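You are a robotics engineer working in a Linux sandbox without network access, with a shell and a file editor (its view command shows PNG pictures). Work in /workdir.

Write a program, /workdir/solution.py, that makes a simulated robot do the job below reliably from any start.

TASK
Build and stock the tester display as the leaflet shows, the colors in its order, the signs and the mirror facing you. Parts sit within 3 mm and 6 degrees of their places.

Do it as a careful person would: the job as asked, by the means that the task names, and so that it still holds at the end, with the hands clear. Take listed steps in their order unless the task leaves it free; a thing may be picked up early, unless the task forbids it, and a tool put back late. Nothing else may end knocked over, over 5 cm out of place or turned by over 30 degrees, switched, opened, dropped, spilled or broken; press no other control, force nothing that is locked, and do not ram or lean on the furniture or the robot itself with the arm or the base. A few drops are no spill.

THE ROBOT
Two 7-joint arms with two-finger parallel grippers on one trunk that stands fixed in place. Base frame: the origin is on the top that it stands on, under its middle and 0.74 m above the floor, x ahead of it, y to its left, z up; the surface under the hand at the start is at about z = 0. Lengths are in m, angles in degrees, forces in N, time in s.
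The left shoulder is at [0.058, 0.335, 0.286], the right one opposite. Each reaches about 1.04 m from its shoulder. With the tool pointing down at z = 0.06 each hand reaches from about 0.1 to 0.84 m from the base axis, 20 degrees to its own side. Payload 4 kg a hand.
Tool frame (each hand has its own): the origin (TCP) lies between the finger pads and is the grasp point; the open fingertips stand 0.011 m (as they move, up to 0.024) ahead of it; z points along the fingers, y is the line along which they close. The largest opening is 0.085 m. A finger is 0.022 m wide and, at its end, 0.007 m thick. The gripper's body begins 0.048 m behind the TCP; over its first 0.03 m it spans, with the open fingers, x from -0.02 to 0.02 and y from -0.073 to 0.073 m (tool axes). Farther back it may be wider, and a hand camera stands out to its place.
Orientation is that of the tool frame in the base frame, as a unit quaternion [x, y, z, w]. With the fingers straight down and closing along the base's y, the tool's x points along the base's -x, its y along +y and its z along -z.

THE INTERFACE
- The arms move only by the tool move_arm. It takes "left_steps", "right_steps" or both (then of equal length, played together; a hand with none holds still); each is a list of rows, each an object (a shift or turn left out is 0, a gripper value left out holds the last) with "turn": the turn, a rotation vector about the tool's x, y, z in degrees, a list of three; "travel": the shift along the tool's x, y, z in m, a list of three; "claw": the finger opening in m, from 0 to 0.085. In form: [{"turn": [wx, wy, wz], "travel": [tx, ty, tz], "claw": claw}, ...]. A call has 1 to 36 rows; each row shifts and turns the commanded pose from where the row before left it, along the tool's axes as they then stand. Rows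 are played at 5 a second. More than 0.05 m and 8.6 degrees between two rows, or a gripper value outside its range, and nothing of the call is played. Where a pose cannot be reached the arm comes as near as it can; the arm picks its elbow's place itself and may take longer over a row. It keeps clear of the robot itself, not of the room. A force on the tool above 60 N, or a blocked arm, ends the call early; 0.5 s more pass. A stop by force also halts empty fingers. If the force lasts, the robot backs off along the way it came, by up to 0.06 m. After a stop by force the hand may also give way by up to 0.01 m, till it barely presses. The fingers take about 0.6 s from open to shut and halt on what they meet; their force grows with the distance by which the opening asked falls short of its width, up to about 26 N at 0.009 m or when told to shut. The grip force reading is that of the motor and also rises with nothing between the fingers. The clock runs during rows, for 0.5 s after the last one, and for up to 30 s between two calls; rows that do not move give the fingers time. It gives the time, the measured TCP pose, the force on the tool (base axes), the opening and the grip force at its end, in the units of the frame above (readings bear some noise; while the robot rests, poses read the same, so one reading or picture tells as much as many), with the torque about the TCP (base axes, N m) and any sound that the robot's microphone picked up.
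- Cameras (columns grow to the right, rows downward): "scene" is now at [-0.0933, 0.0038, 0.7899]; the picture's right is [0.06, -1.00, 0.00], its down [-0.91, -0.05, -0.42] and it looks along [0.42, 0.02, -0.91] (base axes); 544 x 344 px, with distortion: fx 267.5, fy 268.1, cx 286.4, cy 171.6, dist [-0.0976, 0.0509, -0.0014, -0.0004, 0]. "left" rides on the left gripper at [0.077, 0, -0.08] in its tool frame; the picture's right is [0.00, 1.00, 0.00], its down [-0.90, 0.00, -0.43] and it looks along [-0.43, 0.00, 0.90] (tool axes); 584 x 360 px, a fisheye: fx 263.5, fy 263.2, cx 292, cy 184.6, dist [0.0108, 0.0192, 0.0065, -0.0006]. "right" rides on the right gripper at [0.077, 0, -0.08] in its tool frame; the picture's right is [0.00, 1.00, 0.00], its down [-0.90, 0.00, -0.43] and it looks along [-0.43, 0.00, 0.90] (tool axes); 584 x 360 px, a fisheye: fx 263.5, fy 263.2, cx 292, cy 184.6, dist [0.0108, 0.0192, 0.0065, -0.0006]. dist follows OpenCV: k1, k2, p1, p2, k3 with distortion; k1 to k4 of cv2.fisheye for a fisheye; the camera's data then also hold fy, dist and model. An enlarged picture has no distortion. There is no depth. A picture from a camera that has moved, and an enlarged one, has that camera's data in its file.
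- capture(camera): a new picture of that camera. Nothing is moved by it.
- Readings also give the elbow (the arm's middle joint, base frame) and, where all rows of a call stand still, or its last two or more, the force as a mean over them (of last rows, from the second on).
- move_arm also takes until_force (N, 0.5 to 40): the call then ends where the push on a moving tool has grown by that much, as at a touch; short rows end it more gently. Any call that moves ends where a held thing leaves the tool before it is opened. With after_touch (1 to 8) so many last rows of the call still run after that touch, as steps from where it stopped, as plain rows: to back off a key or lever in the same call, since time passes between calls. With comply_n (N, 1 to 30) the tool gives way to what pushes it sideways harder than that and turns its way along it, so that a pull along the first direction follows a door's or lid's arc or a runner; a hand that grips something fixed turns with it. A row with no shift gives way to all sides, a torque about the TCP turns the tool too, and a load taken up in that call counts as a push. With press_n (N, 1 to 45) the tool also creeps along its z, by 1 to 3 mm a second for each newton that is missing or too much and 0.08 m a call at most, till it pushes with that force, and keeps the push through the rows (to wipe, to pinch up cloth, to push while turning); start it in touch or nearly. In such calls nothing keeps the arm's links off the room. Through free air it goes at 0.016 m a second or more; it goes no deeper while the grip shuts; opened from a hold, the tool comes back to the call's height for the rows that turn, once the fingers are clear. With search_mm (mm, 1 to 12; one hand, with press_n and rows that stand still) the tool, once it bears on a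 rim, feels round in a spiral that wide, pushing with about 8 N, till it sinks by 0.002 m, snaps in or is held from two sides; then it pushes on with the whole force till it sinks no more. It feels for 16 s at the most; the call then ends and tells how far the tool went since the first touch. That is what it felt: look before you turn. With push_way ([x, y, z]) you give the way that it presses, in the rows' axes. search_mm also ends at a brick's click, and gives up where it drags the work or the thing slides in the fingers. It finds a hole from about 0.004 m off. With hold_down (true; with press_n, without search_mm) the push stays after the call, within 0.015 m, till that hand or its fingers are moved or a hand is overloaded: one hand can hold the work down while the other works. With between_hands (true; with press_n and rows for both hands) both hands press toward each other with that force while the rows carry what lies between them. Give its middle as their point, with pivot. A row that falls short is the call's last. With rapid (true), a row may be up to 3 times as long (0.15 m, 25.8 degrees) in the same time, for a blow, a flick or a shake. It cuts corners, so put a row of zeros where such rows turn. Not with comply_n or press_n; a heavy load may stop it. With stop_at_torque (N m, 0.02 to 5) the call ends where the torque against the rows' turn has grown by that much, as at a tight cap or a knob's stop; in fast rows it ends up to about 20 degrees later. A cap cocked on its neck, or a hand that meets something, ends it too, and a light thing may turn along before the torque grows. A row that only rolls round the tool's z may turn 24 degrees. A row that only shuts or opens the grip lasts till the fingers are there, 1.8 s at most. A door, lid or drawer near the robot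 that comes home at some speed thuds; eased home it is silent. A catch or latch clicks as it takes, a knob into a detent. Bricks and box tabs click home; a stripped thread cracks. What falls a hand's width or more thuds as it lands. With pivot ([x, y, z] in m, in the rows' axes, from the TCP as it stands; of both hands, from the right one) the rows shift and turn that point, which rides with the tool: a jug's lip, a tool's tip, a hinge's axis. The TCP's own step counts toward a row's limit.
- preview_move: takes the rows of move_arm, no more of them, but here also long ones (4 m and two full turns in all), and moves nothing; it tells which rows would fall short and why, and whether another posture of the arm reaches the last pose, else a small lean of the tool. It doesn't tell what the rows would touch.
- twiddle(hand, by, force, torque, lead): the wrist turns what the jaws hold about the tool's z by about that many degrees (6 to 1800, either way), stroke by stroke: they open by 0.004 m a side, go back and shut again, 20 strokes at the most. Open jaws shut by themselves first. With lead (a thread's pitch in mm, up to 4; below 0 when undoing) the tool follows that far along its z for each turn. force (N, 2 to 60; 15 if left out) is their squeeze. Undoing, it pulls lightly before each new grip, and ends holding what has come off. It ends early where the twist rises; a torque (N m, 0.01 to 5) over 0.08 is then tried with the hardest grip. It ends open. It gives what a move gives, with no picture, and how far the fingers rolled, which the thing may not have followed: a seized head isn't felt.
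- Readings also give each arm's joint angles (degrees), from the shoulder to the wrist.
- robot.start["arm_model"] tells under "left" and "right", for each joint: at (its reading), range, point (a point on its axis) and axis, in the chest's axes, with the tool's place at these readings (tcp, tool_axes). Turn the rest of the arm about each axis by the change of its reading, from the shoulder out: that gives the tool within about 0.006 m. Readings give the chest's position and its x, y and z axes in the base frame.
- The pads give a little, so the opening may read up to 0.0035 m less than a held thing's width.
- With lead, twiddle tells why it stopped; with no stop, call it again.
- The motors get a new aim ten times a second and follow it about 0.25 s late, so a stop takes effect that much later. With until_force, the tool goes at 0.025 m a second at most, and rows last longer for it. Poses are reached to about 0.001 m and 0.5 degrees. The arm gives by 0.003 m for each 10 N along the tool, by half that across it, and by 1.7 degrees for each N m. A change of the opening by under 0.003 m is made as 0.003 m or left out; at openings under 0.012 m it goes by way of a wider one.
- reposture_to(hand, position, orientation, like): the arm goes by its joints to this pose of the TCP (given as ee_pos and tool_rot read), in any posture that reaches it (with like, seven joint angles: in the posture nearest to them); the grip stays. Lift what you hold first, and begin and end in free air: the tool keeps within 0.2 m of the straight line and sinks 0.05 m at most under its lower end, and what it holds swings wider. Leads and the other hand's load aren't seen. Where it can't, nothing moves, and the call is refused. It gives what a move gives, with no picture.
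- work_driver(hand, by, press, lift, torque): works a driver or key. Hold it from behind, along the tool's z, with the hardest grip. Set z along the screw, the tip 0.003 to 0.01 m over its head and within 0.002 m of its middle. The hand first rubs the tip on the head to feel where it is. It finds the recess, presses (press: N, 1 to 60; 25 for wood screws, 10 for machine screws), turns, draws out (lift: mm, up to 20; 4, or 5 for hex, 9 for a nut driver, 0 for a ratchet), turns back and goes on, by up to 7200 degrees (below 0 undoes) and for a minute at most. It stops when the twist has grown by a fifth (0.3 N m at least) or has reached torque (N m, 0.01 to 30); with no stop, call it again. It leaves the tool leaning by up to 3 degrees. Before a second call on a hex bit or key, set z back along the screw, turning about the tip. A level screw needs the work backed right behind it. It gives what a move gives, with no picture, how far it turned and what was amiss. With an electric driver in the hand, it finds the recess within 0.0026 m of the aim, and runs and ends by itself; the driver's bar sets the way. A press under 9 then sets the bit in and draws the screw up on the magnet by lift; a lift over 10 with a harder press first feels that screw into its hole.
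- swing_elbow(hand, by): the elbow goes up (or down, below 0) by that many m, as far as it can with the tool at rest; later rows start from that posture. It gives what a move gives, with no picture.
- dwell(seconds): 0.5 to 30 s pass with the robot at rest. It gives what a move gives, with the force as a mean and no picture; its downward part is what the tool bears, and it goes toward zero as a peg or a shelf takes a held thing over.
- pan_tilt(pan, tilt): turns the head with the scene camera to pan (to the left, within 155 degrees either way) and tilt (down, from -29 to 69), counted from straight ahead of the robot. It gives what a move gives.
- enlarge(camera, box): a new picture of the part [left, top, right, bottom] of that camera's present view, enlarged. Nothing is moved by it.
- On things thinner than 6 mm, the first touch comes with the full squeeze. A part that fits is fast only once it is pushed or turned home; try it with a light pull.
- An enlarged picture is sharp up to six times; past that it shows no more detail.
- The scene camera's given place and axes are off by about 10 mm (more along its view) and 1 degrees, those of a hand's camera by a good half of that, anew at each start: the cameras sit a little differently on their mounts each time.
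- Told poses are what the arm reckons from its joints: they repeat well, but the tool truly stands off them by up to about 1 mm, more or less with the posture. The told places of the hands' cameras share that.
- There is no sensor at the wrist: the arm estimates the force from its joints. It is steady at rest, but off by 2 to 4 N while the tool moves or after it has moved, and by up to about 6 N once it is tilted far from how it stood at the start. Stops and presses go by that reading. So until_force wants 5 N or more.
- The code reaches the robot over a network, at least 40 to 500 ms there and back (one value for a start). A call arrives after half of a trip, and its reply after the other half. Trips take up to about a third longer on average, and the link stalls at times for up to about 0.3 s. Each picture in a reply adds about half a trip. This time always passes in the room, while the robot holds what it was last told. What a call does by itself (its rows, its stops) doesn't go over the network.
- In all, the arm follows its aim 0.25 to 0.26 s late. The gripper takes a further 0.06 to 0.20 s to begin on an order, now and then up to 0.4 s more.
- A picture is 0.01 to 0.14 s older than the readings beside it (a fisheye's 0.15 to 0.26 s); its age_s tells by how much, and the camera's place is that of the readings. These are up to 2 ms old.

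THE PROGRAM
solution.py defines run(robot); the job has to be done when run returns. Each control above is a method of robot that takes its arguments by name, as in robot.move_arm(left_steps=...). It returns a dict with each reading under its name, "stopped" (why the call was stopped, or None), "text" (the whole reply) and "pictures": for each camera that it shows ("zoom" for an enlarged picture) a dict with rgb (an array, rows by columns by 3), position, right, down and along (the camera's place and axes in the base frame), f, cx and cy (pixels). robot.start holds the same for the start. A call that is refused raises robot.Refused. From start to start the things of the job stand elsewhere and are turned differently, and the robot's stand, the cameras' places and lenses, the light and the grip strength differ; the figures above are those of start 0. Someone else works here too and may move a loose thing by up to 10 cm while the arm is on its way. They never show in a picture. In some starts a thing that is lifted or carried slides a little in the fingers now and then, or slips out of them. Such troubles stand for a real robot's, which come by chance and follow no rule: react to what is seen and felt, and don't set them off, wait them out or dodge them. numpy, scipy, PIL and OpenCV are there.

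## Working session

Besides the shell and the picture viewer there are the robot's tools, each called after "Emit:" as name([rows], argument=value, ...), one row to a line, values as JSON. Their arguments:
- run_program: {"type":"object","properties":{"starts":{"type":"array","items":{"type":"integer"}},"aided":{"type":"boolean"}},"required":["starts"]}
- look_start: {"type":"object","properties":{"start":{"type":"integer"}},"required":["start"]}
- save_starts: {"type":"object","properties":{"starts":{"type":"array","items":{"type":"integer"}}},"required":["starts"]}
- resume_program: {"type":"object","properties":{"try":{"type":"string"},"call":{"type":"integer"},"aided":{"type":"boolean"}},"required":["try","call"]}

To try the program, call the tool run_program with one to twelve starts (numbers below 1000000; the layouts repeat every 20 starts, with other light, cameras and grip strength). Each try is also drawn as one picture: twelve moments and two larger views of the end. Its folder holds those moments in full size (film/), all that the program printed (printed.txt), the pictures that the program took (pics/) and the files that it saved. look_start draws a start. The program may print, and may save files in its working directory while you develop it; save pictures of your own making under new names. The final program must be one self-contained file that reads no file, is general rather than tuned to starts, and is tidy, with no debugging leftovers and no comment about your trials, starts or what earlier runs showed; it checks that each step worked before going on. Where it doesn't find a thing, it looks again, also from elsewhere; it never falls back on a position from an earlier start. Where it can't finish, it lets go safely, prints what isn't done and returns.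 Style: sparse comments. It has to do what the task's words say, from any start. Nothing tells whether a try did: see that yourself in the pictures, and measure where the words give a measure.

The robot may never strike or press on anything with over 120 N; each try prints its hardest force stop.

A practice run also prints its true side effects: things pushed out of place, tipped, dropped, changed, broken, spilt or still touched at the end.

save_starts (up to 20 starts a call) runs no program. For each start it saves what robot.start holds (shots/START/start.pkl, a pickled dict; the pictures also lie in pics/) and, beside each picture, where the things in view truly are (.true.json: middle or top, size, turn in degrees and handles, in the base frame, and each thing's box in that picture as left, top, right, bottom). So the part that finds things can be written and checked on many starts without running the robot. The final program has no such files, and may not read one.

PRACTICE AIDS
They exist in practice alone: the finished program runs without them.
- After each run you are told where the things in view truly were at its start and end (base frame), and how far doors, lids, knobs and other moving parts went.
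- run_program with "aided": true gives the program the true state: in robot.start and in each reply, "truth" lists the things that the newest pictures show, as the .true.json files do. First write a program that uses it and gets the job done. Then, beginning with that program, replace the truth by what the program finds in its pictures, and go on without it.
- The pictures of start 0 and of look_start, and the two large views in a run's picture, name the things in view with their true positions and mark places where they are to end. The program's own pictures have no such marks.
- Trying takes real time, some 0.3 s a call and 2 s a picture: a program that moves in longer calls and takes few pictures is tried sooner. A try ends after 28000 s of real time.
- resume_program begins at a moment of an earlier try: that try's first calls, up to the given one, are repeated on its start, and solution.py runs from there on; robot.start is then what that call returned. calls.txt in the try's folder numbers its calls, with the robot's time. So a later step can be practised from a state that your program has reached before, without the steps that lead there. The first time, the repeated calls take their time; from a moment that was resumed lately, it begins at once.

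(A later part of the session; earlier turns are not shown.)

```bash
cd /workdir; ls; wc -l src/*; cat build.sh; cat src/a_geom.py
```

```text
build.sh
pics
runs
shots
solution.py
src
src_v1
src_v2
src_v3
src_v4
src_v5
src_v6
start0
tmp
  383 src/a_geom.py
  297 src/b_parts.py
  249 src/c_arm.py
  103 src/c_look.py
  525 src/d_job.py
   86 src/z_dev.py
 1643 total
#!/bin/sh
cd /workdir && cat src/a_geom.py src/b_parts.py src/c_arm.py src/c_look.py src/d_job.py $1 src/z_dev.py > solution.py && python -m pyflakes solution.py 2>/dev/null; python -c "import ast;ast.parse(open('/workdir/solution.py').read())"
"""Builds and stocks the tester display.

Parts are found by fitting their outlines to enlarged pictures. Each one is measured again
in the hand, set over its place, eased in under a force limit, and checked afterwards.
"""
import copy
import functools
import heapq
import itertools

import cv2
import numpy as np
from numpy.linalg import inv
from scipy.ndimage import gaussian_filter1d, map_coordinates
from scipy.optimize import least_squares
from scipy.spatial.transform import Rotation

MM = 0.001
DEG = np.pi / 180
X, Y, Z = np.eye(3)


# ---------------------------------------------------------------- poses (4 x 4)

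def frame(position=(0, 0, 0), rotation=None):
    pose = np.eye(4)
    pose[:3, 3] = position
    if rotation is not None:
        pose[:3, :3] = rotation
    return pose


def shift(x=0.0, y=0.0, z=0.0):
    return frame((x, y, z))


def turn(axis, degrees):
    return frame(rotation=Rotation.from_rotvec(np.multiply(axis, degrees * DEG)).as_matrix())


def nudge(six):
    return frame(six[:3], Rotation.from_rotvec(six[3:6]).as_matrix())


def offset_of(pose):
    return np.r_[pose[:3, 3], Rotation.from_matrix(pose[:3, :3]).as_rotvec()]


def carry(pose, points):
    return np.asarray(points) @ pose[:3, :3].T + pose[:3, 3]


def unit(v):
    return v / (np.linalg.norm(v, axis=-1, keepdims=True) + 1e-12)


def heading(pose):
    return np.arctan2(pose[1, 0], pose[0, 0]) / DEG


def lean(pose):
    return np.arccos(np.clip(pose[2, 2], -1, 1)) / DEG


def level(pose):
    return frame(pose[:3, 3]) @ turn(Z, heading(pose))


def corners(low, high):
    return np.array(list(itertools.product(*zip(low, high))), float)


# ---------------------------------------------------------------- shapes

def rectangle(x0, x1, y0, y1):
    return np.array([[x0, y0], [x1, y0], [x1, y1], [x0, y1]], float)


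def circle(radius, x=0.0, y=0.0, sides=48):
    a = np.arange(sides) * 2 * np.pi / sides
    return np.c_[x + radius * np.cos(a), y + radius * np.sin(a)]


class Shape:
    """Convex solids, seen by their outline, and rims, seen as the border of a bright face."""

    def __init__(self, cue=None, spacing=2 * MM):
        self.cue, self.spacing = cue, spacing
        self.solids = []
        self.boxes = []
        self.edges = np.zeros((0, 14))   # point, tangent, two face normals, rounding, is a rim

    def _edge(self, a, b, first, second, rounding, rim):
        length = np.linalg.norm(b - a)
        count = max(1, int(length / self.spacing), min(4, int(length / MM)))
        points = a + np.outer((np.arange(count) + 0.5) / count, b - a)
        rest = np.tile(np.r_[unit(b - a), first, second, rounding, rim], (count, 1))
        self.edges = np.vstack([self.edges, np.c_[points, rest]])

    def prism(self, outline, low, high, pose=np.eye(4), rounding=0.0, drawn=True):
        """Adds a solid; outline, low and high are in mm."""
        outline, low, high, rounding = outline * MM, low * MM, high * MM, rounding * MM
        axis = pose[:3, 2]
        under, over = (carry(pose, np.c_[outline, np.full(len(outline), z)]) for z in (low, high))
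        walls = unit(np.cross(np.roll(under, -1, 0) - under, axis))
        normals = np.vstack([walls, -axis, axis])
        anchors = np.vstack([under, under[0], over[0]])
        self.solids.append(np.c_[normals, (normals * anchors).sum(1)])
        both = np.vstack([under, over])
        self.boxes.append((both.min(0), both.max(0)))
        if drawn:
            before = np.roll(walls, 1, 0)
            inset = rounding * (walls + before) / (1 + (walls * before).sum(1, keepdims=True))
            under, over = under - inset + rounding * axis, over - inset - rounding * axis
            for i in range(len(outline)):
                j = (i + 1) % len(outline)
                self._edge(under[i], under[j], walls[i], -axis, rounding, 0)
                self._edge(over[i], over[j], walls[i], axis, rounding, 0)
                self._edge(under[i], over[i], walls[i], before[i], rounding, 0)
        return self

    def box(self, x0, x1, y0, y1, z0, z1, **more):
        return self.prism(rectangle(x0, x1, y0, y1), z0, z1, **more)

    def rim(self, outline, z, hole=True, pose=np.eye(4)):
        points = carry(pose, np.c_[outline, np.full(len(outline), z)] * MM)
        axis = pose[:3, 2]
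        for a, b in zip(points, np.roll(points, -1, 0)):
            outward = unit(np.cross(b - a, axis))
            self._edge(a, b, axis, -outward if hole else outward, 0, 1)
        return self

    def line(self, a, b, face, outward):
        """Adds one stretch of a face's border."""
        self._edge(np.multiply(a, MM), np.multiply(b, MM), face, outward, 0, 1)
        return self

    def band(self, outline, low, high):
        """Adds the borders of a stripe round a solid."""
        for z, inward in ((low, Z), (high, -Z)):
            points = np.c_[outline, np.full(len(outline), z)] * MM
            for a, b in zip(points, np.roll(points, -1, 0)):
                self._edge(a, b, unit(np.cross(b - a, Z)), inward, 0, 1)
        return self

    def only(self, chosen):
        """The same shape, seen only by some of its edge points."""
        less = copy.copy(self)
        less.edges = self.edges[chosen]
        return less

    def above(self, z):
        return self.only(self.edges[:, 2] >= z)

    def starkest(self, eye):
        """Leaves out the rims with a wall in view below them, whose foot could pass for the rim."""
        e = self.edges
        return self.only((e[:, 13] == 0) | ((e[:, 9:12] * unit(eye - e[:, :3])).sum(1) < 0.02))

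    @property
    def hull(self):
        return np.vstack([corners(*box) for box in self.boxes])

    def skin(self):
        """Points all over the boxes around the solids."""
        clouds = []
        for low, high in self.boxes:
            lines = [np.linspace(a, b, int((b - a) / (9 * MM)) + 2) for a, b in zip(low, high)]
            grid = np.array(list(itertools.product(*lines)))
            clouds.append(grid[((grid == low) | (grid == high)).any(1)])
        return np.vstack(clouds)

    def gap_to(self, points):
        return min(np.maximum(low - points, points - high).max(1).min(initial=1.0)
                   for low, high in self.boxes)

    def crossed(self, eye, points, reach):
        """Which rays from eye through points meet a solid before reach times their length."""
        rays = points - eye
        hit = np.zeros(len(points), bool)
        for planes in self.solids:
            slope = rays @ planes[:, :3].T
            slope[np.abs(slope) < 1e-12] = 1e-12
            t = (planes[:, 3] - planes[:, :3] @ eye) / slope
            enter = np.where(slope < 0, t, 0).max(1)
            leave = np.where(slope > 0, t, np.inf).min(1)
            hit |= (enter < leave) & (enter < reach)
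        return hit

    def seen_from(self, eye):
        """Visible edge points with their tangents and the way out of the part."""
        e = self.edges
        rim = e[:, 13] > 0
        sight = unit(eye - e[:, :3])
        first, second = (e[:, 6:9] * sight).sum(1), (e[:, 9:12] * sight).sum(1)
        keep = np.where(rim, first > 0.15, first * second < 0)
        e, rim, sight = e[keep], rim[keep], sight[keep]
        out = unit(np.cross(e[:, 3:6], sight))
        away = np.where(rim[:, None], e[:, 9:12], e[:, 6:9] + e[:, 9:12])
        out *= np.sign((out * away).sum(1))[:, None]
        points = e[:, :3] + out * e[:, 12:13]
        hidden = np.where(rim, self.crossed(eye, points, 0.995),
                          self.crossed(eye, points + out * 0.6 * MM, np.inf))
        return points[~hidden], e[~hidden, 3:6], out[~hidden]


# ---------------------------------------------------------------- pictures

class Picture:
    """One picture; told is the camera's pose as given, pose the corrected one."""

    def __init__(self, data, correction=np.eye(4), balance=1.0, blockers=()):
        self.data = data
        self.rgb = (data['rgb'] * balance).astype(np.float32)
        axes = np.c_[data['right'], data['down'], data['along']]
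        self.told = frame(data['position'], Rotation.from_matrix(axes).as_matrix())
        self.pose = self.told @ correction
        self.blockers = list(blockers)
        self._cues = {}

    def cue(self, rule):
        if rule not in self._cues:
            self._cues[rule] = rule(self.rgb).astype(np.float32)
        return self._cues[rule]

    def image_of(self, points):
        """Pixels of points given in the camera's frame."""
        d = self.data
        x, y, z = np.moveaxis(points, -1, 0)
        if d.get('model') == 'fisheye':
            r = np.hypot(x, y) + 1e-12
            angle = np.arctan2(r, z)
            scale = angle * np.polyval([*d['dist'][::-1], 1], np.minimum(angle, 1.6) ** 2) / r
            a, b = x * scale, y * scale
        else:
            z = np.maximum(z, 1e-4)
            a, b = x / z, y / z
            if d.get('model') == 'radial':
                k1, k2, p1, p2, k3 = d['dist']
                r2 = a * a + b * b
                scale = np.polyval([k3, k2, k1, 1], r2)
                a, b = (a * scale + 2 * p1 * a * b + p2 * (r2 + 2 * a * a),
                        b * scale + 2 * p2 * a * b + p1 * (r2 + 2 * b * b))
        return np.stack([d['f'] * a + d['cx'], d.get('fy', d['f']) * b + d['cy']], -1)

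    def pixels(self, points):
        return self.image_of(carry(inv(self.pose), points))

    def inside(self, pixels, margin=0):
        height, width = self.rgb.shape[:2]
        return ((pixels >= margin) & (pixels <= (width - 1 - margin, height - 1 - margin))).all(-1)

    def sample(self, image, pixels, order=1):
        return map_coordinates(image, [pixels[..., 1], pixels[..., 0]], order=order, mode='nearest')

    def outline(self, shape, seen_as, blockers=()):
        """Edge points of a shape posed as seen_as in the camera, their pixels and normals."""
        eye = inv(seen_as)[:3, 3]
        points, tangents, out = shape.seen_from(eye)
        in_camera = carry(seen_as, points)
        keep = in_camera[:, 2] > 0.01
        for other, pose in [*self.blockers, *blockers]:
            to_other = inv(pose) @ self.pose
            keep &= ~other.crossed(to_other[:3, 3], carry(to_other, in_camera), 0.995)
        points, tangents, out = points[keep], tangents[keep], out[keep]
        at, ahead, beside = (self.image_of(carry(seen_as, points + d * 1e-4))
                             for d in (0, tangents, out))
        along = unit(ahead - at)
        normals = np.c_[-along[:, 1], along[:, 0]]
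        normals *= np.sign((normals * (beside - at)).sum(1))[:, None]
        clear = np.linalg.norm(ahead - at, axis=1) > 0.04 * np.linalg.norm(beside - at, axis=1)
        return points[clear], at[clear], normals[clear]

    def find_edges(self, shape, seen_as, reach, blockers=()):
        """For each edge point, the clearest fall of the shape's cue within reach pixels."""
        points, at, normals = self.outline(shape, seen_as, blockers)
        keep = self.inside(at, 5)
        points, at, normals = points[keep], at[keep], normals[keep]
        if not len(points):
            return points, at, normals, np.zeros(0)
        steps = np.arange(-reach - 3, reach + 3.01, 0.5)
        line = at[:, None] + steps[None, :, None] * normals[:, None]
        along = np.c_[-normals[:, 1], normals[:, 0]][:, None]
        cue = self.cue(shape.cue)
        profile = np.mean([self.sample(cue, line + k * along) for k in (-2, -1, 0, 1, 2)], 0)
        fall = -2 * gaussian_filter1d(profile, 1.8, axis=1, order=1, mode='nearest')
        middle = fall[:, 1:-1]
        peak = (middle >= fall[:, :-2]) & (middle > fall[:, 2:]) & (np.abs(steps[1:-1]) <= reach)
        merit = np.where(peak, middle * np.exp(-0.5 * (steps[1:-1] / reach) ** 2), 0)
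        best = merit.argmax(1) + 1
        rows = np.arange(len(points))
        left, top, right = (fall[rows, best + k] for k in (-1, 0, 1))
        fine = np.clip((left - right) / np.minimum(left - 2 * top + right, -1e-9) / 2, -0.5, 0.5)
        found = at + (steps[best] + 0.5 * fine)[:, None] * normals
        return points, found, normals, np.where(merit.max(1) > 0, top, 0)


# ---------------------------------------------------------------- fitting

EDGE_FLOOR = 1.5


def fit(terms, spread, reaches):
    """Finds the parameters that lay shapes on their edges in the pictures.

    A term is (picture, shape, parameters -> the shape's pose in that camera, what may hide it);
    spread is how far each parameter may lie from zero. Gives them and the share of the edges met.
    """
    spread = np.asarray(spread, float)
    x = np.zeros(len(spread))
    share = 0.0
    for reach in reaches:
        matches = [picture.find_edges(shape, posed(x), reach, blockers)
                   for picture, shape, posed, blockers in terms]

        def misses(values):
            return [((picture.image_of(carry(posed(values), points)) - found) * normals).sum(1)
                    for (picture, _, posed, _), (points, found, normals, _) in zip(terms, matches)]

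        strength = np.concatenate([m[3] for m in matches])
        trust = np.clip(strength / EDGE_FLOOR - 0.7, 0, 1)
        miss = np.concatenate(misses(x))
        slopes = np.stack([(np.concatenate(misses(x + step)) - miss) / 1e-3
                           for step in np.diag(spread * 1e-3)], 1)
        step = np.zeros(len(x))
        for width in np.geomspace(reach, max(reach / 6, 0.5), 6):
            weight = 0.5 * trust / (1 + ((miss + slopes @ step) / width) ** 2) ** 2
            normal = slopes.T @ (slopes * weight[:, None]) + np.eye(len(x))
            step = -np.linalg.solve(normal, slopes.T @ (weight * miss) + x / spread)
        x = x + step * spread
        met = (np.abs(np.concatenate(misses(x))) < 1.2) & (strength > EDGE_FLOOR)
        share = float(met.sum() / max(len(met), 30))
    return x, share


def patch(span, step):
    """Level offsets that cover a square."""
    line = np.arange(-span, span + step / 2, step)
    return np.array([(dx, dy, 0) for dx in line for dy in line])


def spun(pose, angles):
    return [frame(pose[:3, 3]) @ turn(Z, a) @ frame(rotation=pose[:3, :3]) for a in angles]


def sweep(picture, shape, poses, offsets, step, blockers=(), allowed=None, crop=False):
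    """The pose, moved by one of the offsets, that best suits the picture, and a score up to 1."""
    to_camera = inv(picture.pose)
    middle = carry(to_camera @ poses[0], shape.hull.mean(0))
    blur = max(1.0, 0.6 * step * picture.data['f'] / max(middle[2], 0.05))
    rise_y, rise_x = np.gradient(cv2.GaussianBlur(picture.cue(shape.cue), (0, 0), blur) * blur)

    def scores(points, normals, offsets):
        at = picture.pixels(points + offsets[:, None])
        inside = picture.inside(at)
        col, row = np.moveaxis(np.rint(at * inside[..., None]).astype(int), -1, 0)
        gx, gy = rise_x[row, col], rise_y[row, col]
        size = np.hypot(gx, gy) + 1e-6
        agreement = np.maximum(-(gx * normals[:, 0] + gy * normals[:, 1]) / size, 0)
        return (inside * agreement ** 4 * size / (size + EDGE_FLOOR)).mean(1)

    best = (0.0, poses[0])
    for pose in poses:
        left = offsets if allowed is None else offsets[allowed(pose, offsets)]
        cells = np.rint(left / 0.1).astype(int)
        for cell in np.unique(cells, axis=0):
            tried = left[(cells == cell).all(1)]
            there = frame(tried.mean(0)) @ pose
            points, at, normals = picture.outline(shape, to_camera @ there, blockers)
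            if crop:
                points, normals = points[picture.inside(at)], normals[picture.inside(at)]
            if len(points) < 12:
                continue
            for count, kept in ((32, 60), (160, 1)):
                some = np.linspace(0, len(points) - 1, min(len(points), count)).astype(int)
                score = scores(carry(pose, points[some]), normals[some], tried)
                tried = tried[np.argsort(-score)[:kept]]
            if score.max() > best[0]:
                best = (float(score.max()), frame(tried[0]) @ pose)
    return best[1], best[0]
```

```bash
cd /workdir; cat src/b_parts.py
```

```text
# ---------------------------------------------------------------- colours

def bright(rgb):
    return rgb.mean(2)


def dark(rgb):
    return -16 * np.sqrt(rgb.mean(2) + 4)


def warm(rgb):
    return rgb[..., 0] - rgb[..., 2]


def magenta(rgb):
    return rgb[..., 0] / 2 + rgb[..., 2] / 2 - rgb[..., 1]


def palest(rgb):
    return rgb.min(2)


def tint(hue):
    """A cue that is high on this hue and low on grey and on wood."""
    def way(h):
        return unit(np.cos((h - np.array([0, 120, 240])) * DEG))
    weights = unit(way(hue) - 0.6 * max(0, way(hue) @ way(WOOD_HUE)) * way(WOOD_HUE))
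    return lambda rgb: rgb @ weights


def hsv(rgb):
    return cv2.cvtColor(np.float32(rgb) / 255, cv2.COLOR_RGB2HSV)


def hue_gap(a, b):
    return np.abs((np.subtract(a, b) + 180) % 360 - 180)


def coloured(hue, leeway, least, most=1.0):
    def mask(rgb):
        h, s, v = np.moveaxis(hsv(cv2.blur(rgb, (3, 3))), -1, 0)
        return (hue_gap(h, hue) < leeway) & (s > least) & (s <= most) & (v > 0.1)
    return mask


def whitish(rgb):
    _, s, v = np.moveaxis(hsv(cv2.blur(rgb, (3, 3))), -1, 0)
    return (s < 0.15) & (v > 0.6 * np.percentile(v, 90))


def blackish(rgb):
    v = cv2.blur(rgb, (3, 3)).max(2)
    return v < 0.45 * np.percentile(v, 95)


def white_balance(rgb):
    pixels = rgb.reshape(-1, 3).astype(float) + 1
    pixels = pixels[(np.ptp(pixels, axis=1) < 0.3 * pixels.max(1)) & (pixels.max(1) < 250)]
    grey = np.median(pixels[pixels.sum(1) >= np.percentile(pixels.sum(1), 60)], 0)
    return grey.mean() / grey


# ---------------------------------------------------------------- the kit
# Each part's frame has its origin under its middle and, in the display, the plinth's axes:
# x to the back, y to the left, z up. Shapes are in mm.

WOOD_HUE, PANEL_HUE = 35, 328
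TRAY_FLOOR = 4 * MM
TESTER_WELLS = (74, 38, -38, -74)
POT_WELLS = (60, 0, -60)
STEP_X, SIDE_Y = 29, 105


def fingertip(opening):
    """How far the fingertips stand ahead of the TCP."""
    swing = np.arcsin(opening / 0.1143 - 0.103)
    return 0.024 + 0.05715 * (np.cos(swing) - np.cos(0.103))


class Part:
    """A part, its seat in the plinth's frame, and where it was last seen."""

    hand = 'right'                  # the hand that is tried first
    stands_on = ('plinth',)
    play = 0.5 * MM                 # clearance on each side in its seat
    sunk = 0.0                      # how deep it stands in its holder on the tray
    headings = range(-30, 31, 3)    # how it may be turned as it waits
    spins = (0,)                    # turns about its z that leave it the same
    wobble = (0.3, 0.3, 1.5)        # how far it may be off its expected turn, in degrees
    slack = (4, 0.3, 4, 0.3, 4, 0.3)   # how it may lie in the fingers, in mm and degrees
    slides, swings = (0, 2, 4, 6, 8, 10, 13), (0,)   # where to start the search for that
    yaws, rolls = (0, 180), (0,)    # ways to take it; at yaw 0 the fingers close along y
    tips = (0, 10, -10, 20, -20, 30, -30, 45, -45)
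    mask = None                     # its colour
    marks = np.zeros((0, 3))        # points on it that have this colour
    extra = ()                      # further shapes that mark it
    headroom = 2.5 * MM             # over its seat's rim while it is lined up
    aside = (0, 0)                  # where it is held while the hand looks at its seat
    details = ()                    # spots on it that need a closer look
    guides = ()                     # shapes on its carrier to go by where it hides the others
    stands_free = False             # whether it may be set down without a holder

    def __init__(self, name, x, y, z):
        self.name = name
        self.seat = shift(x * MM, y * MM, z * MM)
        self.pose = None
        self.home = None            # where it was taken from
        self.fitted = False
        self.barred = []            # places of the wrist from which it could not be taken

    @property
    def shapes(self):
        return (self.shape, *self.extra)

    @property
    def middle(self):
        return (self.shape.hull.min(0) + self.shape.hull.max(0)) / 2

    def landmarks(self, eye):
        """The shapes to measure it by, from this point in the base frame."""
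        return self.shapes

    @property
    def showing(self):
        """The shapes that show while it stands in a holder, the most telling one first."""
        return tuple(shape.above(self.sunk) for shape in self.shapes)

    def grips(self):
        """Poses of a hand on the part, each with how awkward it is. The pads bear at touch,
        and their tips reach past it; a positive tip leans the hand away from its camera."""
        back = fingertip(self.width) - self.past
        for (rank, yaw), roll, tip in itertools.product(enumerate(self.yaws), self.rolls, self.tips):
            pose = frame(self.touch) @ turn(Z, yaw) @ turn(X, roll) @ turn(Y, 180 + tip) @ shift(z=-back)
            yield rank + abs(roll) / 10 + max(tip / 10, -tip / 7), pose


class Plinth(Part):
    shape = Shape(warm, 4 * MM).box(-80, 80, -130, 130, 0, 22).box(60, 78, -91, 91, 10, 48)
    slots = (Shape(bright).box(60, 78, -91, 91, 10, 47.5, drawn=False)
             .rim(rectangle(-40.5, 40.5, SIDE_Y - 3.5, SIDE_Y + 3.5), 22)
             .rim(rectangle(-40.5, 40.5, -SIDE_Y - 3.5, -SIDE_Y + 3.5), 22)
             .rim(rectangle(-70.2, -65.8, -35.5, 35.5), 22)
             .rim(rectangle(66.5, 71.5, -80.3, 80.3), 48))
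    edge = (Shape(warm, 1.5 * MM).box(-80, 80, -130, 130, 0, 21.6, rounding=1)
            .box(60, 78, -91, 91, 10, 48, drawn=False))
    mouth = Shape(bright, 1 * MM).rim(rectangle(-70.2, -65.8, -35.5, 35.5), 22)
    throat = Shape(bright).rim(circle(2.4, 69, 78.1, 96), 46).only(slice(10, 28))
    mask = staticmethod(coloured(WOOD_HUE, 12, 0.22, 0.65))
    marks = np.array([(x, y, 22) for x in (-50, 0, 40) for y in (-80, 0, 80)]) * MM

    def landmarks(self, eye):
        return (self.slots.starkest(carry(inv(self.pose), eye)),)


class Side(Part):
    hand = 'left'
    sunk = 15 * MM
    width, room, depth = 55 * MM, 14 * MM, 14 * MM
    touch, past, yaws = (28.5 * MM, 0, 60 * MM), 10 * MM, (90, -90)
    slack = (3, 0.4, 3, 0.3, 3, 1)
    feet = np.array([(-40, 0, 0), (40, 0, 0)]) * MM
    mask = staticmethod(coloured(PANEL_HUE, 16, 0.3, 0.75))
    marks = np.array([(15, 0, 40), (45, 0, 40), (28, 0, 65), (-29, 0, 30), (-48, 0, 25)]) * MM
    shape = (Shape(magenta, 1.5 * MM)
             .box(-56, 4, -3, 3, 14, 32, rounding=0.4).box(1, 56, -3, 3, 14, 72, rounding=0.4)
             .box(-40, -18, -3, 3, 27, 44, rounding=1).box(18, 40, -3, 3, 67, 84, rounding=1)
             .box(-40, 40, -3, 3, 0, 17, rounding=0.5))


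class Tier(Part):
    hand = 'left'
    stands_on = ('left side', 'right side')
    headings = range(-120, -59, 2)
    spins = (0, 180)
    play = 0.8 * MM
    width, room, depth = 52 * MM, 14 * MM, 12 * MM
    touch, past, yaws = (0, 0, 10 * MM), 7 * MM, (90, -90)
    slack = (4, 0.5, 3, 0.7, 4, 0.3)
    feet = np.array([(0, -SIDE_Y, 0), (0, SIDE_Y, 0)]) * MM
    mask = staticmethod(whitish)
    marks = np.array([(x, y, 16) for x in (-21, 21) for y in (-92, -30, 30, 92)]) * MM

    def __init__(self, name, x, z, wells):
        super().__init__(name, x, 0, z)
        self.shape = Shape(bright, 1.5 * MM).box(-26, 26, -118, 118, 0, 15.9, drawn=False)
        self.shape.rim(rectangle(-25.9, 25.9, -117.9, 117.9), 16, hole=False)
        for outline in [rectangle(-11.8, 11.8, y - 3.8, y + 3.8) for y in (-SIDE_Y, SIDE_Y)] + wells:
            self.shape.rim(outline, 16)


class Mirror(Part):
    stands_on = ('tester tier',)
    sunk = 22 * MM
    width, room, depth = 48 * MM, 20 * MM, 12 * MM
    touch, past = (0, 0, 54 * MM), 15 * MM
    yaws, rolls, tips = (0,), (0, 15, -15, 25, -25, 35, -35), (0, 10, -10)
    slack = (3, 0.4, 3, 4, 4, 3)
    feet = np.array([(0, -5, 0), (0, 5, 0)]) * MM
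    face = shift(z=54 * MM) @ turn(Y, -90)
    shape = (Shape(dark, 1 * MM).prism(circle(24), -4, 4, face, rounding=0.3)
             .box(-5, 5, -5, 5, 0, 32, rounding=0.3))
    extra = (Shape(dark, 1 * MM).rim(circle(23.9), 4, False, face).rim(circle(21.55), 4, True, face),)


class Round(Part):
    headings = (0,)
    spins = tuple(range(0, 360, 15))
    wobble = (0.3, 0.3, 0.01)
    stands_free = True
    feet = np.zeros((1, 3))

    def paint(self, hue):
        self.hue, self.mask = hue, coloured(hue, 12, 0.45)
        self.outline = circle(self.width / 2 / MM - 0.03, sides=64)
        self.shape = Shape(tint(hue), 1 * MM).prism(self.outline, self.taper, self.height, rounding=self.rounding)


class Tester(Round):
    stands_on = ('tester tier',)
    sunk = 16 * MM
    width, room, depth = 20 * MM, 18 * MM, 12 * MM
    touch, past, yaws = (0, 0, 66 * MM), 14 * MM, (-90, 90, 0, 180)
    taper, height, rounding = 2.5, 78, 1.0
    slack = (4, 0.3, 4, 0.4, 4, 0.01)
    marks = np.array([(0, 0, 62), (0, 0, 69), (0, 0, 76)]) * MM

    def paint(self, hue):
        super().paint(hue)
        self.shape.band(self.outline, 51.4, 55.3)


class Pot(Round):
    stands_on = ('pot tier',)
    play = 0.6 * MM
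    width, room, depth = 40 * MM, 22 * MM, 12 * MM
    touch, past, yaws = (0, 0, 25 * MM), 8 * MM, (0, 15, -15, 180, 30, -30)
    tips = (*Part.tips, 5, -5, 15, -15, 25, -25, 37, -37, 60, -60)
    taper, height, rounding = 0, 32, 1.6
    slack = (4, 0.3, 4, 0.7, 4, 0.01)
    marks = np.c_[circle(15.5, sides=6), np.full(6, 32)] * MM
    extra = (Shape(palest, 1 * MM).rim(circle(11), 32, hole=False),)


class SmallSign(Part):
    sunk = 12 * MM
    width, room, depth = 70 * MM, 14 * MM, 14 * MM
    touch, past, yaws = (-3 * MM, 0, 32 * MM), 10 * MM, (0,)
    slack = (3, 0.4, 3, 1, 4, 3)
    swings = (0, -3, 3, -6, 6)
    guides = (Plinth.mouth,)
    details = (corners((-8, -38, -14), (8, 38, 0)) * MM,)
    feet = np.array([(0, -35, 0), (0, 35, 0)]) * MM
    shape = Shape(dark, 1.5 * MM).box(-1.9, 1.9, -34.6, 34.6, 0.2, 41.8, rounding=0.4)
    face = frame((-2 * MM, 0, 0), np.c_[-Y, Z, -X])
    letter_t = np.array([(-27.2, 33.85), (-27.2, 32.25), (-24.05, 32.25), (-24.05, 23.85),
                         (-22, 23.85), (-22, 32.25), (-18.8, 32.25), (-18.8, 33.85)])
    letter_e = np.array([(18.2, 33.85), (18.2, 23.85), (26.2, 23.85), (26.2, 25.45), (20.3, 25.45),
                         (20.3, 28.1), (25.5, 28.1), (25.5, 29.75), (20.3, 29.75), (20.3, 32.25),
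                         (25.9, 32.25), (25.9, 33.85)])
    extra = (Shape(bright, 0.7 * MM).box(-1.9, 2, -35, 35, 0, 42, drawn=False)
             .rim(letter_t, 0, False, face).rim(letter_e, 0, False, face),)

    @property
    def showing(self):
        return super().showing[::-1]


class Header(Part):
    sunk = 48 * MM
    width, room, depth = 4 * MM, 20 * MM, 40 * MM
    touch, past, yaws = (0, 20 * MM, 190 * MM), 18 * MM, (-90,)
    tips = (-10, 0, 10)
    wobble = (0.2, 0.2, 1.5)
    slack = (0.3, 1, 5, 0.3, 2, 0.3)
    slides, swings = (0, 7, -7), (0, *np.arange(-6, 6.1, 0.8))
    guides = (Plinth.edge, Plinth.throat)
    aside, headroom = (18 * MM, 0), 6 * MM
    details = (corners((0, 60, 0), (0, 90, 80)) * MM,)
    feet = np.array([(0, -80, 0), (0, 80, 0)]) * MM
    mask = staticmethod(coloured(PANEL_HUE, 22, 0.15))
    marks = np.array([(0, y, z) for y in (-60, 0, 60) for z in (65, 95)]) * MM
    shape = Shape(magenta, 3 * MM).box(-2, 2, -80, 80, 0, 210, rounding=0.4)
    extra = (Shape(magenta, 0.1 * MM).line((-1.2, 80, 0), (1.2, 80, 0), Z, Y),)


def kit():
    """The parts in the leaflet's order."""
    tester_wells = [circle(10.55, 0, y) for y in TESTER_WELLS] + [rectangle(-5.5, 5.5, -5.5, 5.5)]
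    return [Side('left side', 0, SIDE_Y, 8), Side('right side', 0, -SIDE_Y, 8),
            Tier('pot tier', -STEP_X, 40, [circle(20.6, 0, y) for y in POT_WELLS]),
            Tier('tester tier', STEP_X, 80, tester_wells),
            Mirror('mirror', STEP_X, 0, 84),
            *[Tester(f'tester {i + 1}', STEP_X, y, 84) for i, y in enumerate(TESTER_WELLS)][::-1],
            *[Pot(f'pot {i + 1}', -STEP_X, y, 44) for i, y in enumerate(POT_WELLS)],
            SmallSign('small sign', -68, 0, 8), Header('header sign', 69, 0, 8)]
```

```bash
cd /workdir; cat src/c_arm.py
```

```text
# ---------------------------------------------------------------- the robot

class Trouble(Exception):
    """A step didn't work."""


class Dropped(Trouble):
    """What was held has left the fingers."""


@functools.lru_cache(maxsize=None)
def gripper(opening_mm):
    half, tip = opening_mm / 2, fingertip(opening_mm * MM) / MM
    hand = Shape()
    for inner, outer, depth, z0, z1 in ((half, half + 8, 11.5, tip - 38, tip),
                                        (half + 6, half + 14, 11.5, tip - 38, tip - 10),
                                        (half + 2, half + 32, 19, -48, tip - 38)):
        hand.box(-depth, depth, inner, outer, z0, z1, drawn=False)
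        hand.box(-depth, depth, -outer, -inner, z0, z1, drawn=False)
    span = 64 + opening_mm * 9 / 85
    return hand.box(-20, 20, -span, span, -90, -48, drawn=False)


WRIST = (Shape().box(-38, 38, -42, 42, -150, -78, drawn=False)
         .box(-46, 46, -46, 46, -350, -140, drawn=False)
         .box(0, 100, -22, 22, -125, -66, drawn=False)
         .box(0, 85, -50, 50, -200, -140, drawn=False))
BODY = np.vstack([Shape().box(-100, 75, -30, 30, 70, 100).box(-100, 15, -30, 30, 100, 450).skin]
                 + [np.c_[circle(radius, x, y), np.full(48, z)] * MM
                    for x, y, radius, low, high in ((0, 0, 55, 0, 80),
                                                    (58, 335, 52, 0, 220), (58, 335, 88, 220, 450),
                                                    (58, -335, 52, 0, 220), (58, -335, 88, 220, 450))
                    for z in range(low, high + 1, 10)])
SHOULDER = np.array([0.058, 0.335, 0.286])
UPPER_ARM, FOREARM, WRIST_BACK = 0.421, 0.314, 0.31
ELBOW_OUT = 30 * DEG
JOINT_LIMITS = np.array([168, 120, 168, 144, 168, 112, 168])
AIM_STEP = np.r_[[1 * MM] * 3, [0.5 * DEG] * 3]   # the arm's aim moves by whole such steps


def wrist_of(tool):
    return tool[:3, 3] - WRIST_BACK * tool[:3, 2]


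def between(start, end, share):
    twist = Rotation.from_matrix(start[:3, :3].T @ end[:3, :3]).as_rotvec()
    return frame(start[:3, 3] + share * (end[:3, 3] - start[:3, 3]),
                 start[:3, :3] @ Rotation.from_rotvec(share * twist).as_matrix())


def trace(poses, pace, twist=8.0):
    """Poses along straight lines through the given ones, pace and twist apart at most."""
    path = [poses[0]]
    for start, end in zip(poses, poses[1:]):
        step = offset_of(inv(start) @ end)
        count = int(np.ceil(max(np.linalg.norm(step[:3]) / pace,
                                np.linalg.norm(step[3:]) / DEG / twist, 1e-6)))
        path += [between(start, end, (i + 1) / count) for i in range(count)]
    return path


def as_rows(path):
    steps = [offset_of(inv(a) @ b) for a, b in zip(path, path[1:])]
    return [{'travel': s[:3].tolist(), 'turn': (s[3:] / DEG).tolist()} for s in steps]


class Link:
    """The robot and its latest readings."""

    def __init__(self, robot):
        self.robot, self.now = robot, dict(robot.start)

    def call(self, control, **arguments):
        try:
            reply = getattr(self.robot, control)(**arguments)
        except self.robot.Refused as refusal:
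            raise Trouble(f'{control} was refused: {refusal}') from None
        self.now.update(reply)
        return reply


class Camera:
    def __init__(self, link, name):
        self.link, self.name = link, name
        self.lens = link.robot.start['pictures'][name]
        self.balance = white_balance(self.lens['rgb'])
        self.correction = np.eye(4)

    def told_pose(self):
        return Picture(self.lens).told

    def in_the_way(self, told):
        return []

    def picture(self, data):
        picture = Picture(data, self.correction, self.balance)
        picture.blockers = self.in_the_way(picture.told)
        return picture

    def capture(self):
        return self.picture(self.link.call('capture', camera=self.name)['pictures'][self.name])

    def look(self, points, margin=4 * MM):
        """An enlarged picture of these points."""
        wide = Picture(self.lens)
        wide.pose = self.told_pose() @ self.correction
        around = (np.asarray(points)[:, None] + margin * np.vstack([np.eye(3), -np.eye(3)]))
        at = wide.pixels(around.reshape(-1, 3))
        size = np.array(wide.rgb.shape[1::-1]) - 1
        low, high = np.clip(at.min(0), 0, size), np.clip(at.max(0), 0, size)
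        half = np.maximum((high - low) / 2, size / 12)
        middle = np.clip((low + high) / 2, half, size - half)
        box = np.rint(np.r_[middle - half, middle + half]).astype(int).tolist()
        return self.picture(self.link.call('enlarge', camera=self.name, box=box)['pictures']['zoom'])


class Hand(Camera):
    def __init__(self, link, name):
        super().__init__(link, name)
        self.side = 1 if name == 'left' else -1
        self.mounts = [inv(self.pose) @ Picture(self.lens).told]
        self.held = None        # the part in the fingers
        self.hold = None        # its pose in the tool's frame

    def reading(self, what):
        return np.array(self.link.now[f'{self.name}_{what}'])

    @property
    def pose(self):
        return frame(self.reading('ee_pos'), Rotation.from_quat(self.reading('tool_rot')).as_matrix())

    @property
    def opening(self):
        return float(np.clip(self.reading('grip_width'), 0, 0.085))

    @property
    def mount(self):
        first = self.mounts[0]
        return first @ nudge(np.median([offset_of(inv(first) @ m) for m in self.mounts], 0))

    def told_pose(self):
        return self.pose @ self.mount

    def picture(self, data):
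        self.mounts.append(inv(self.pose) @ Picture(data).told)
        return super().picture(data)

    def tool_at(self, picture):
        return picture.told @ inv(self.mount)

    def in_the_way(self, told):
        return [(gripper(round(self.opening / MM)), told @ inv(self.mount))]

    def posture(self, pose):
        """The joint angles at a pose with the elbow up and somewhat out."""
        x, z, tcp = pose[:3, [0, 2, 3]].T * (1, self.side, 1)
        wrist = tcp - WRIST_BACK * z - SHOULDER
        span, line = np.linalg.norm(wrist), unit(wrist)
        along = np.clip((UPPER_ARM ** 2 - FOREARM ** 2 + span ** 2) / (2 * span * UPPER_ARM), -1, 1)
        up = unit(Z - line[2] * line)
        out = np.cos(ELBOW_OUT) * up + np.sin(ELBOW_OUT) * np.cross(up, line)
        upper = along * line + np.sqrt(1 - along ** 2) * out
        links = np.array([Z, upper, unit(wrist - UPPER_ARM * upper), z])
        hinges = np.vstack([Y, unit(np.cross(links[:-1], links[1:])), np.cross(x, z)])
        joints = np.zeros(7)
        joints[1::2] = np.arccos(np.clip((links[:-1] * links[1:]).sum(1), -1, 1))
        joints[0::2] = np.arctan2((np.cross(hinges[:-1], hinges[1:]) * links).sum(1),
                                  (hinges[:-1] * hinges[1:]).sum(1))
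        return joints * (-1, 1, 1, 1, 1, 1, 1) / DEG

    def strain(self, pose):
        """How near a pose brings the arm to its limits; infinite beyond them."""
        joints = self.posture(pose)
        ahead, out, _ = wrist_of(pose) * (1, self.side, 1)
        past_the_trunk = out < -0.25 or (out < 0 and ahead < 0.1)
        if (np.abs(joints) > JOINT_LIMITS).any() or joints[3] < 20 or past_the_trunk:
            return np.inf
        elbow, wrist, roll = joints[[3, 5, 6]]
        return np.maximum(0, [(35 - elbow) / 10, 2 * (elbow - 141.5), (25 - wrist) / 10, (abs(roll) - 120) / 12]).sum()

    @property
    def awry(self):
        return np.abs(self.reading('joint angles') - self.posture(self.pose)).max() > 40

    def across(self, start, goal):
        """Poses from start to goal that turn the way round which the wrist allows."""
        shares = np.linspace(0, 1, 9)
        short = [between(start, goal, share) for share in shares]
        roll = np.array([self.posture(pose)[6] for pose in short])
        unwind = self.side * (np.unwrap(roll, period=360)[-1] - roll[-1])
        return [spun(pose, [unwind * share])[0] for pose, share in zip(short, shares)]

    def reaches(self, *poses):
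        rows = as_rows(trace([self.pose, *poses], 0.3, 60))
        reply = self.link.call('preview_move', **{f'{self.name}_steps': rows})
        if 'fall short' in reply['text']: note('  preview', len(rows), reply['text'])
        return 'fall short' not in reply['text']

    def play(self, rows, **options):
        """Plays rows; gives why they were stopped, if they were."""
        for first in range(0, len(rows), 36):
            reply = self.link.call('move_arm', **{f'{self.name}_steps': rows[first:first + 36]}, **options)
            if self.held and self.opening < self.held.width - 3.5 * MM:
                raise Dropped(f'the {self.held.name} left the fingers')
            if reply['stopped'] or 'leant on' in reply['text']:
                return reply['stopped'] or 'it leant on something'
        return None

    def move(self, *poses, pace=None, claw=None, **options):
        pace = pace or (0.025 if self.held else 0.045)
        rows = as_rows(trace([self.pose, *poses], pace, 6 if self.held else 8)) + [{}, {}]
        if claw is not None:
            rows[0]['claw'] = claw
        return self.play(rows, **options)

    def go(self, *poses, **options):
        """Moves through free air and makes sure that it arrived."""
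        for _ in range(3):
            stopped = self.move(*poses, **options)
            miss = offset_of(inv(self.pose) @ poses[-1])
            off = np.linalg.norm(miss[:3]), np.linalg.norm(miss[3:])
            if stopped or off[0] > 0.01 or off[1] > 3 * DEG:
                break
            if off[0] < 1.8 * MM and off[1] < 1 * DEG:
                return
            poses = poses[-1:]
        raise Trouble(f'the {self.name} hand fell short ({stopped or "out of reach"})')

    def step(self, steps, **options):
        """Moves by whole aim steps along and about the base's axes."""
        delta, pose = np.multiply(steps, AIM_STEP), self.pose
        goal = frame(pose[:3, 3]) @ nudge(delta) @ frame(rotation=pose[:3, :3])
        return self.play(as_rows(trace([pose, goal], 2 * MM, 2)) + [{}], **options)

    def reposture(self, pose):
        """Goes to a pose by the joints, if the arm finds a way."""
        try:
            self.link.call('reposture_to', hand=self.name, position=pose[:3, 3].tolist(),
                           orientation=Rotation.from_matrix(pose[:3, :3]).as_quat().tolist(),
                           like=self.posture(pose).tolist())
        except Trouble:
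            note('  reposture refused')
            return False
        return True

    def claw(self, opening):
        self.play([{'claw': float(np.clip(opening, 0, 0.085))}, {}, {}])
```

```bash
cd /workdir; cat src/c_look.py
```

```text
# ---------------------------------------------------------------- finding things

def spread(*values):
    """Three lengths in mm and three angles in degrees."""
    return np.array(values) * np.r_[[MM] * 3, [DEG] * 3]


def settle_together(pictures, members, pivot, sigma, reaches):
    """The move that lays (shape, pose, what may hide it) members on their edges, and the share
    of these that were met. sigma is how far they may be off, in the axes of pivot."""
    def posed(picture, pose):
        to_camera, local = inv(picture.pose) @ pivot, inv(pivot) @ pose
        return lambda x: to_camera @ nudge(x) @ local
    x, share = fit([(picture, shape, posed(picture, pose), blockers)
                    for picture in pictures for shape, pose, blockers in members], sigma, reaches)
    return pivot @ nudge(x) @ inv(pivot), share


def settle(picture, shapes, pose, sigma, blockers=(), reaches=(12, 6, 3, 2)):
    """Refines one thing's pose."""
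    move, share = settle_together([picture], [(shape, pose, blockers) for shape in shapes],
                                  frame(pose[:3, 3]), sigma, reaches)
    return move @ pose, share


def on_colour(picture, rule, marks, taken=()):
    """A test for sweep: the marks lie on the right colour, and off the things already known."""
    def allowed(pose, offsets):
        good = np.ones(len(offsets), bool)
        if rule is not None:
            at = picture.pixels(carry(pose, marks) + offsets[:, None])
            good = (picture.sample(picture.cue(rule), at, 0) * picture.inside(at)).mean(1) > 0.75
        for shape, place in taken:
            low, high = shape.hull.min(0), shape.hull.max(0)
            local = carry(inv(place), carry(pose, marks.mean(0)) + offsets)
            good &= ~((local > low - 4 * MM) & (local < high + 4 * MM)).all(1)
        return good
    return allowed


def spot(picture, part, around, span, known):
    """Where in the picture the part stands upright, and how well it fits there."""
    shape = part.shape.above(part.sunk)
    marks = part.marks if part.mask else shape.hull.mean(0)[None]
    pose, score = sweep(picture, shape, spun(shift(*around[:2], TRAY_FLOOR), part.headings),
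                        patch(span, 2.5 * MM), 2.5 * MM, (), on_colour(picture, part.mask, marks, known))
    if score < 0.25:
        return pose, 0.0, score
    turning = 3 if len(part.headings) > 1 else 0.01
    return *settle(picture, part.showing, pose, spread(4, 4, 1, 0.2, 0.2, turning), known, reaches=(4, 3, 2)), score


def in_fingers(pictures, part, tool, hold):
    """The pose of a held part, which may have slid or swung, and the share of its edges met."""
    def fitted(pose):
        def off_the_pads(shape):
            x, y, z = carry(inv(tool) @ pose, shape.edges[:, :3]).T
            return shape.only((np.abs(x) > 15 * MM) | (np.abs(y) < part.width / 2 - 2 * MM)
                              | (z > fingertip(part.width) + 5 * MM))
        move, share = settle_together(pictures, [(off_the_pads(shape), pose, ()) for shape in part.shapes],
                                      tool, spread(*part.slack), (12, 6, 3, 2))
        return move @ pose, share

    tries = [fitted(shift(z=-slide * MM) @ tool @ turn(Y, swing) @ hold)
             for slide, swing in itertools.product(part.slides, part.swings)]
    best = max(tries, key=lambda found: found[1])
    return tries[0] if tries[0][1] > best[1] - 0.02 else best


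def read_leaflet(picture):
    """The hues of the testers and of the pots, each from left to right, in the view from above."""
    h, s, v = np.moveaxis(hsv(cv2.GaussianBlur(picture.rgb, (0, 0), 0.7)), -1, 0)
    paper = cv2.dilate(cv2.blur(v, (5, 5)), np.ones((41, 41)))
    ink = np.uint8((s > 0.25) | (v < 0.6 * paper))
    ink = cv2.morphologyEx(ink, cv2.MORPH_CLOSE, np.ones((3, 3)))
    board = np.float32([(80, 130), (-80, 130), (-80, -130), (80, -130)])
    spots = [circle(4, STEP_X, y, 8) for y in TESTER_WELLS]
    spots += [circle(15, -STEP_X, y, 8) for y in POT_WELLS]
    blanks = np.array([(x, y) for x in (-47, -11, 11, 47) for y in (-90, -30, 30, 90)]
                      + [(-STEP_X, y) for y in POT_WELLS])
    for contour in cv2.findContours(ink, cv2.RETR_LIST, cv2.CHAIN_APPROX_SIMPLE)[0]:
        if cv2.contourArea(contour) < 1500:
            continue
        outline = cv2.convexHull(contour)
        quad = np.float32(cv2.approxPolyDP(outline, 0.03 * cv2.arcLength(outline, True), True))[:, 0]
        if len(quad) != 4:
            continue
        if cv2.contourArea(quad, True) > 0:
            quad = quad[::-1]
        for first in range(4):
            turned = np.roll(quad, -first, 0)
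            mapping = cv2.getPerspectiveTransform(board, turned)

            def colours(points, mapping=mapping):
                at = cv2.perspectiveTransform(np.float32(points)[None], mapping)[0]
                return np.stack([picture.sample(picture.rgb[..., k], at) for k in range(3)], -1)
            dots = hsv(np.array([np.median(colours(points), 0) for points in spots])[None])[0]
            white = hsv(colours(blanks)[None])[0, :, 1] < 0.2
            if dots[:, 1].min() > 0.35 and white.mean() > 0.85:
                return dots[:, 0].tolist()
    return None
```

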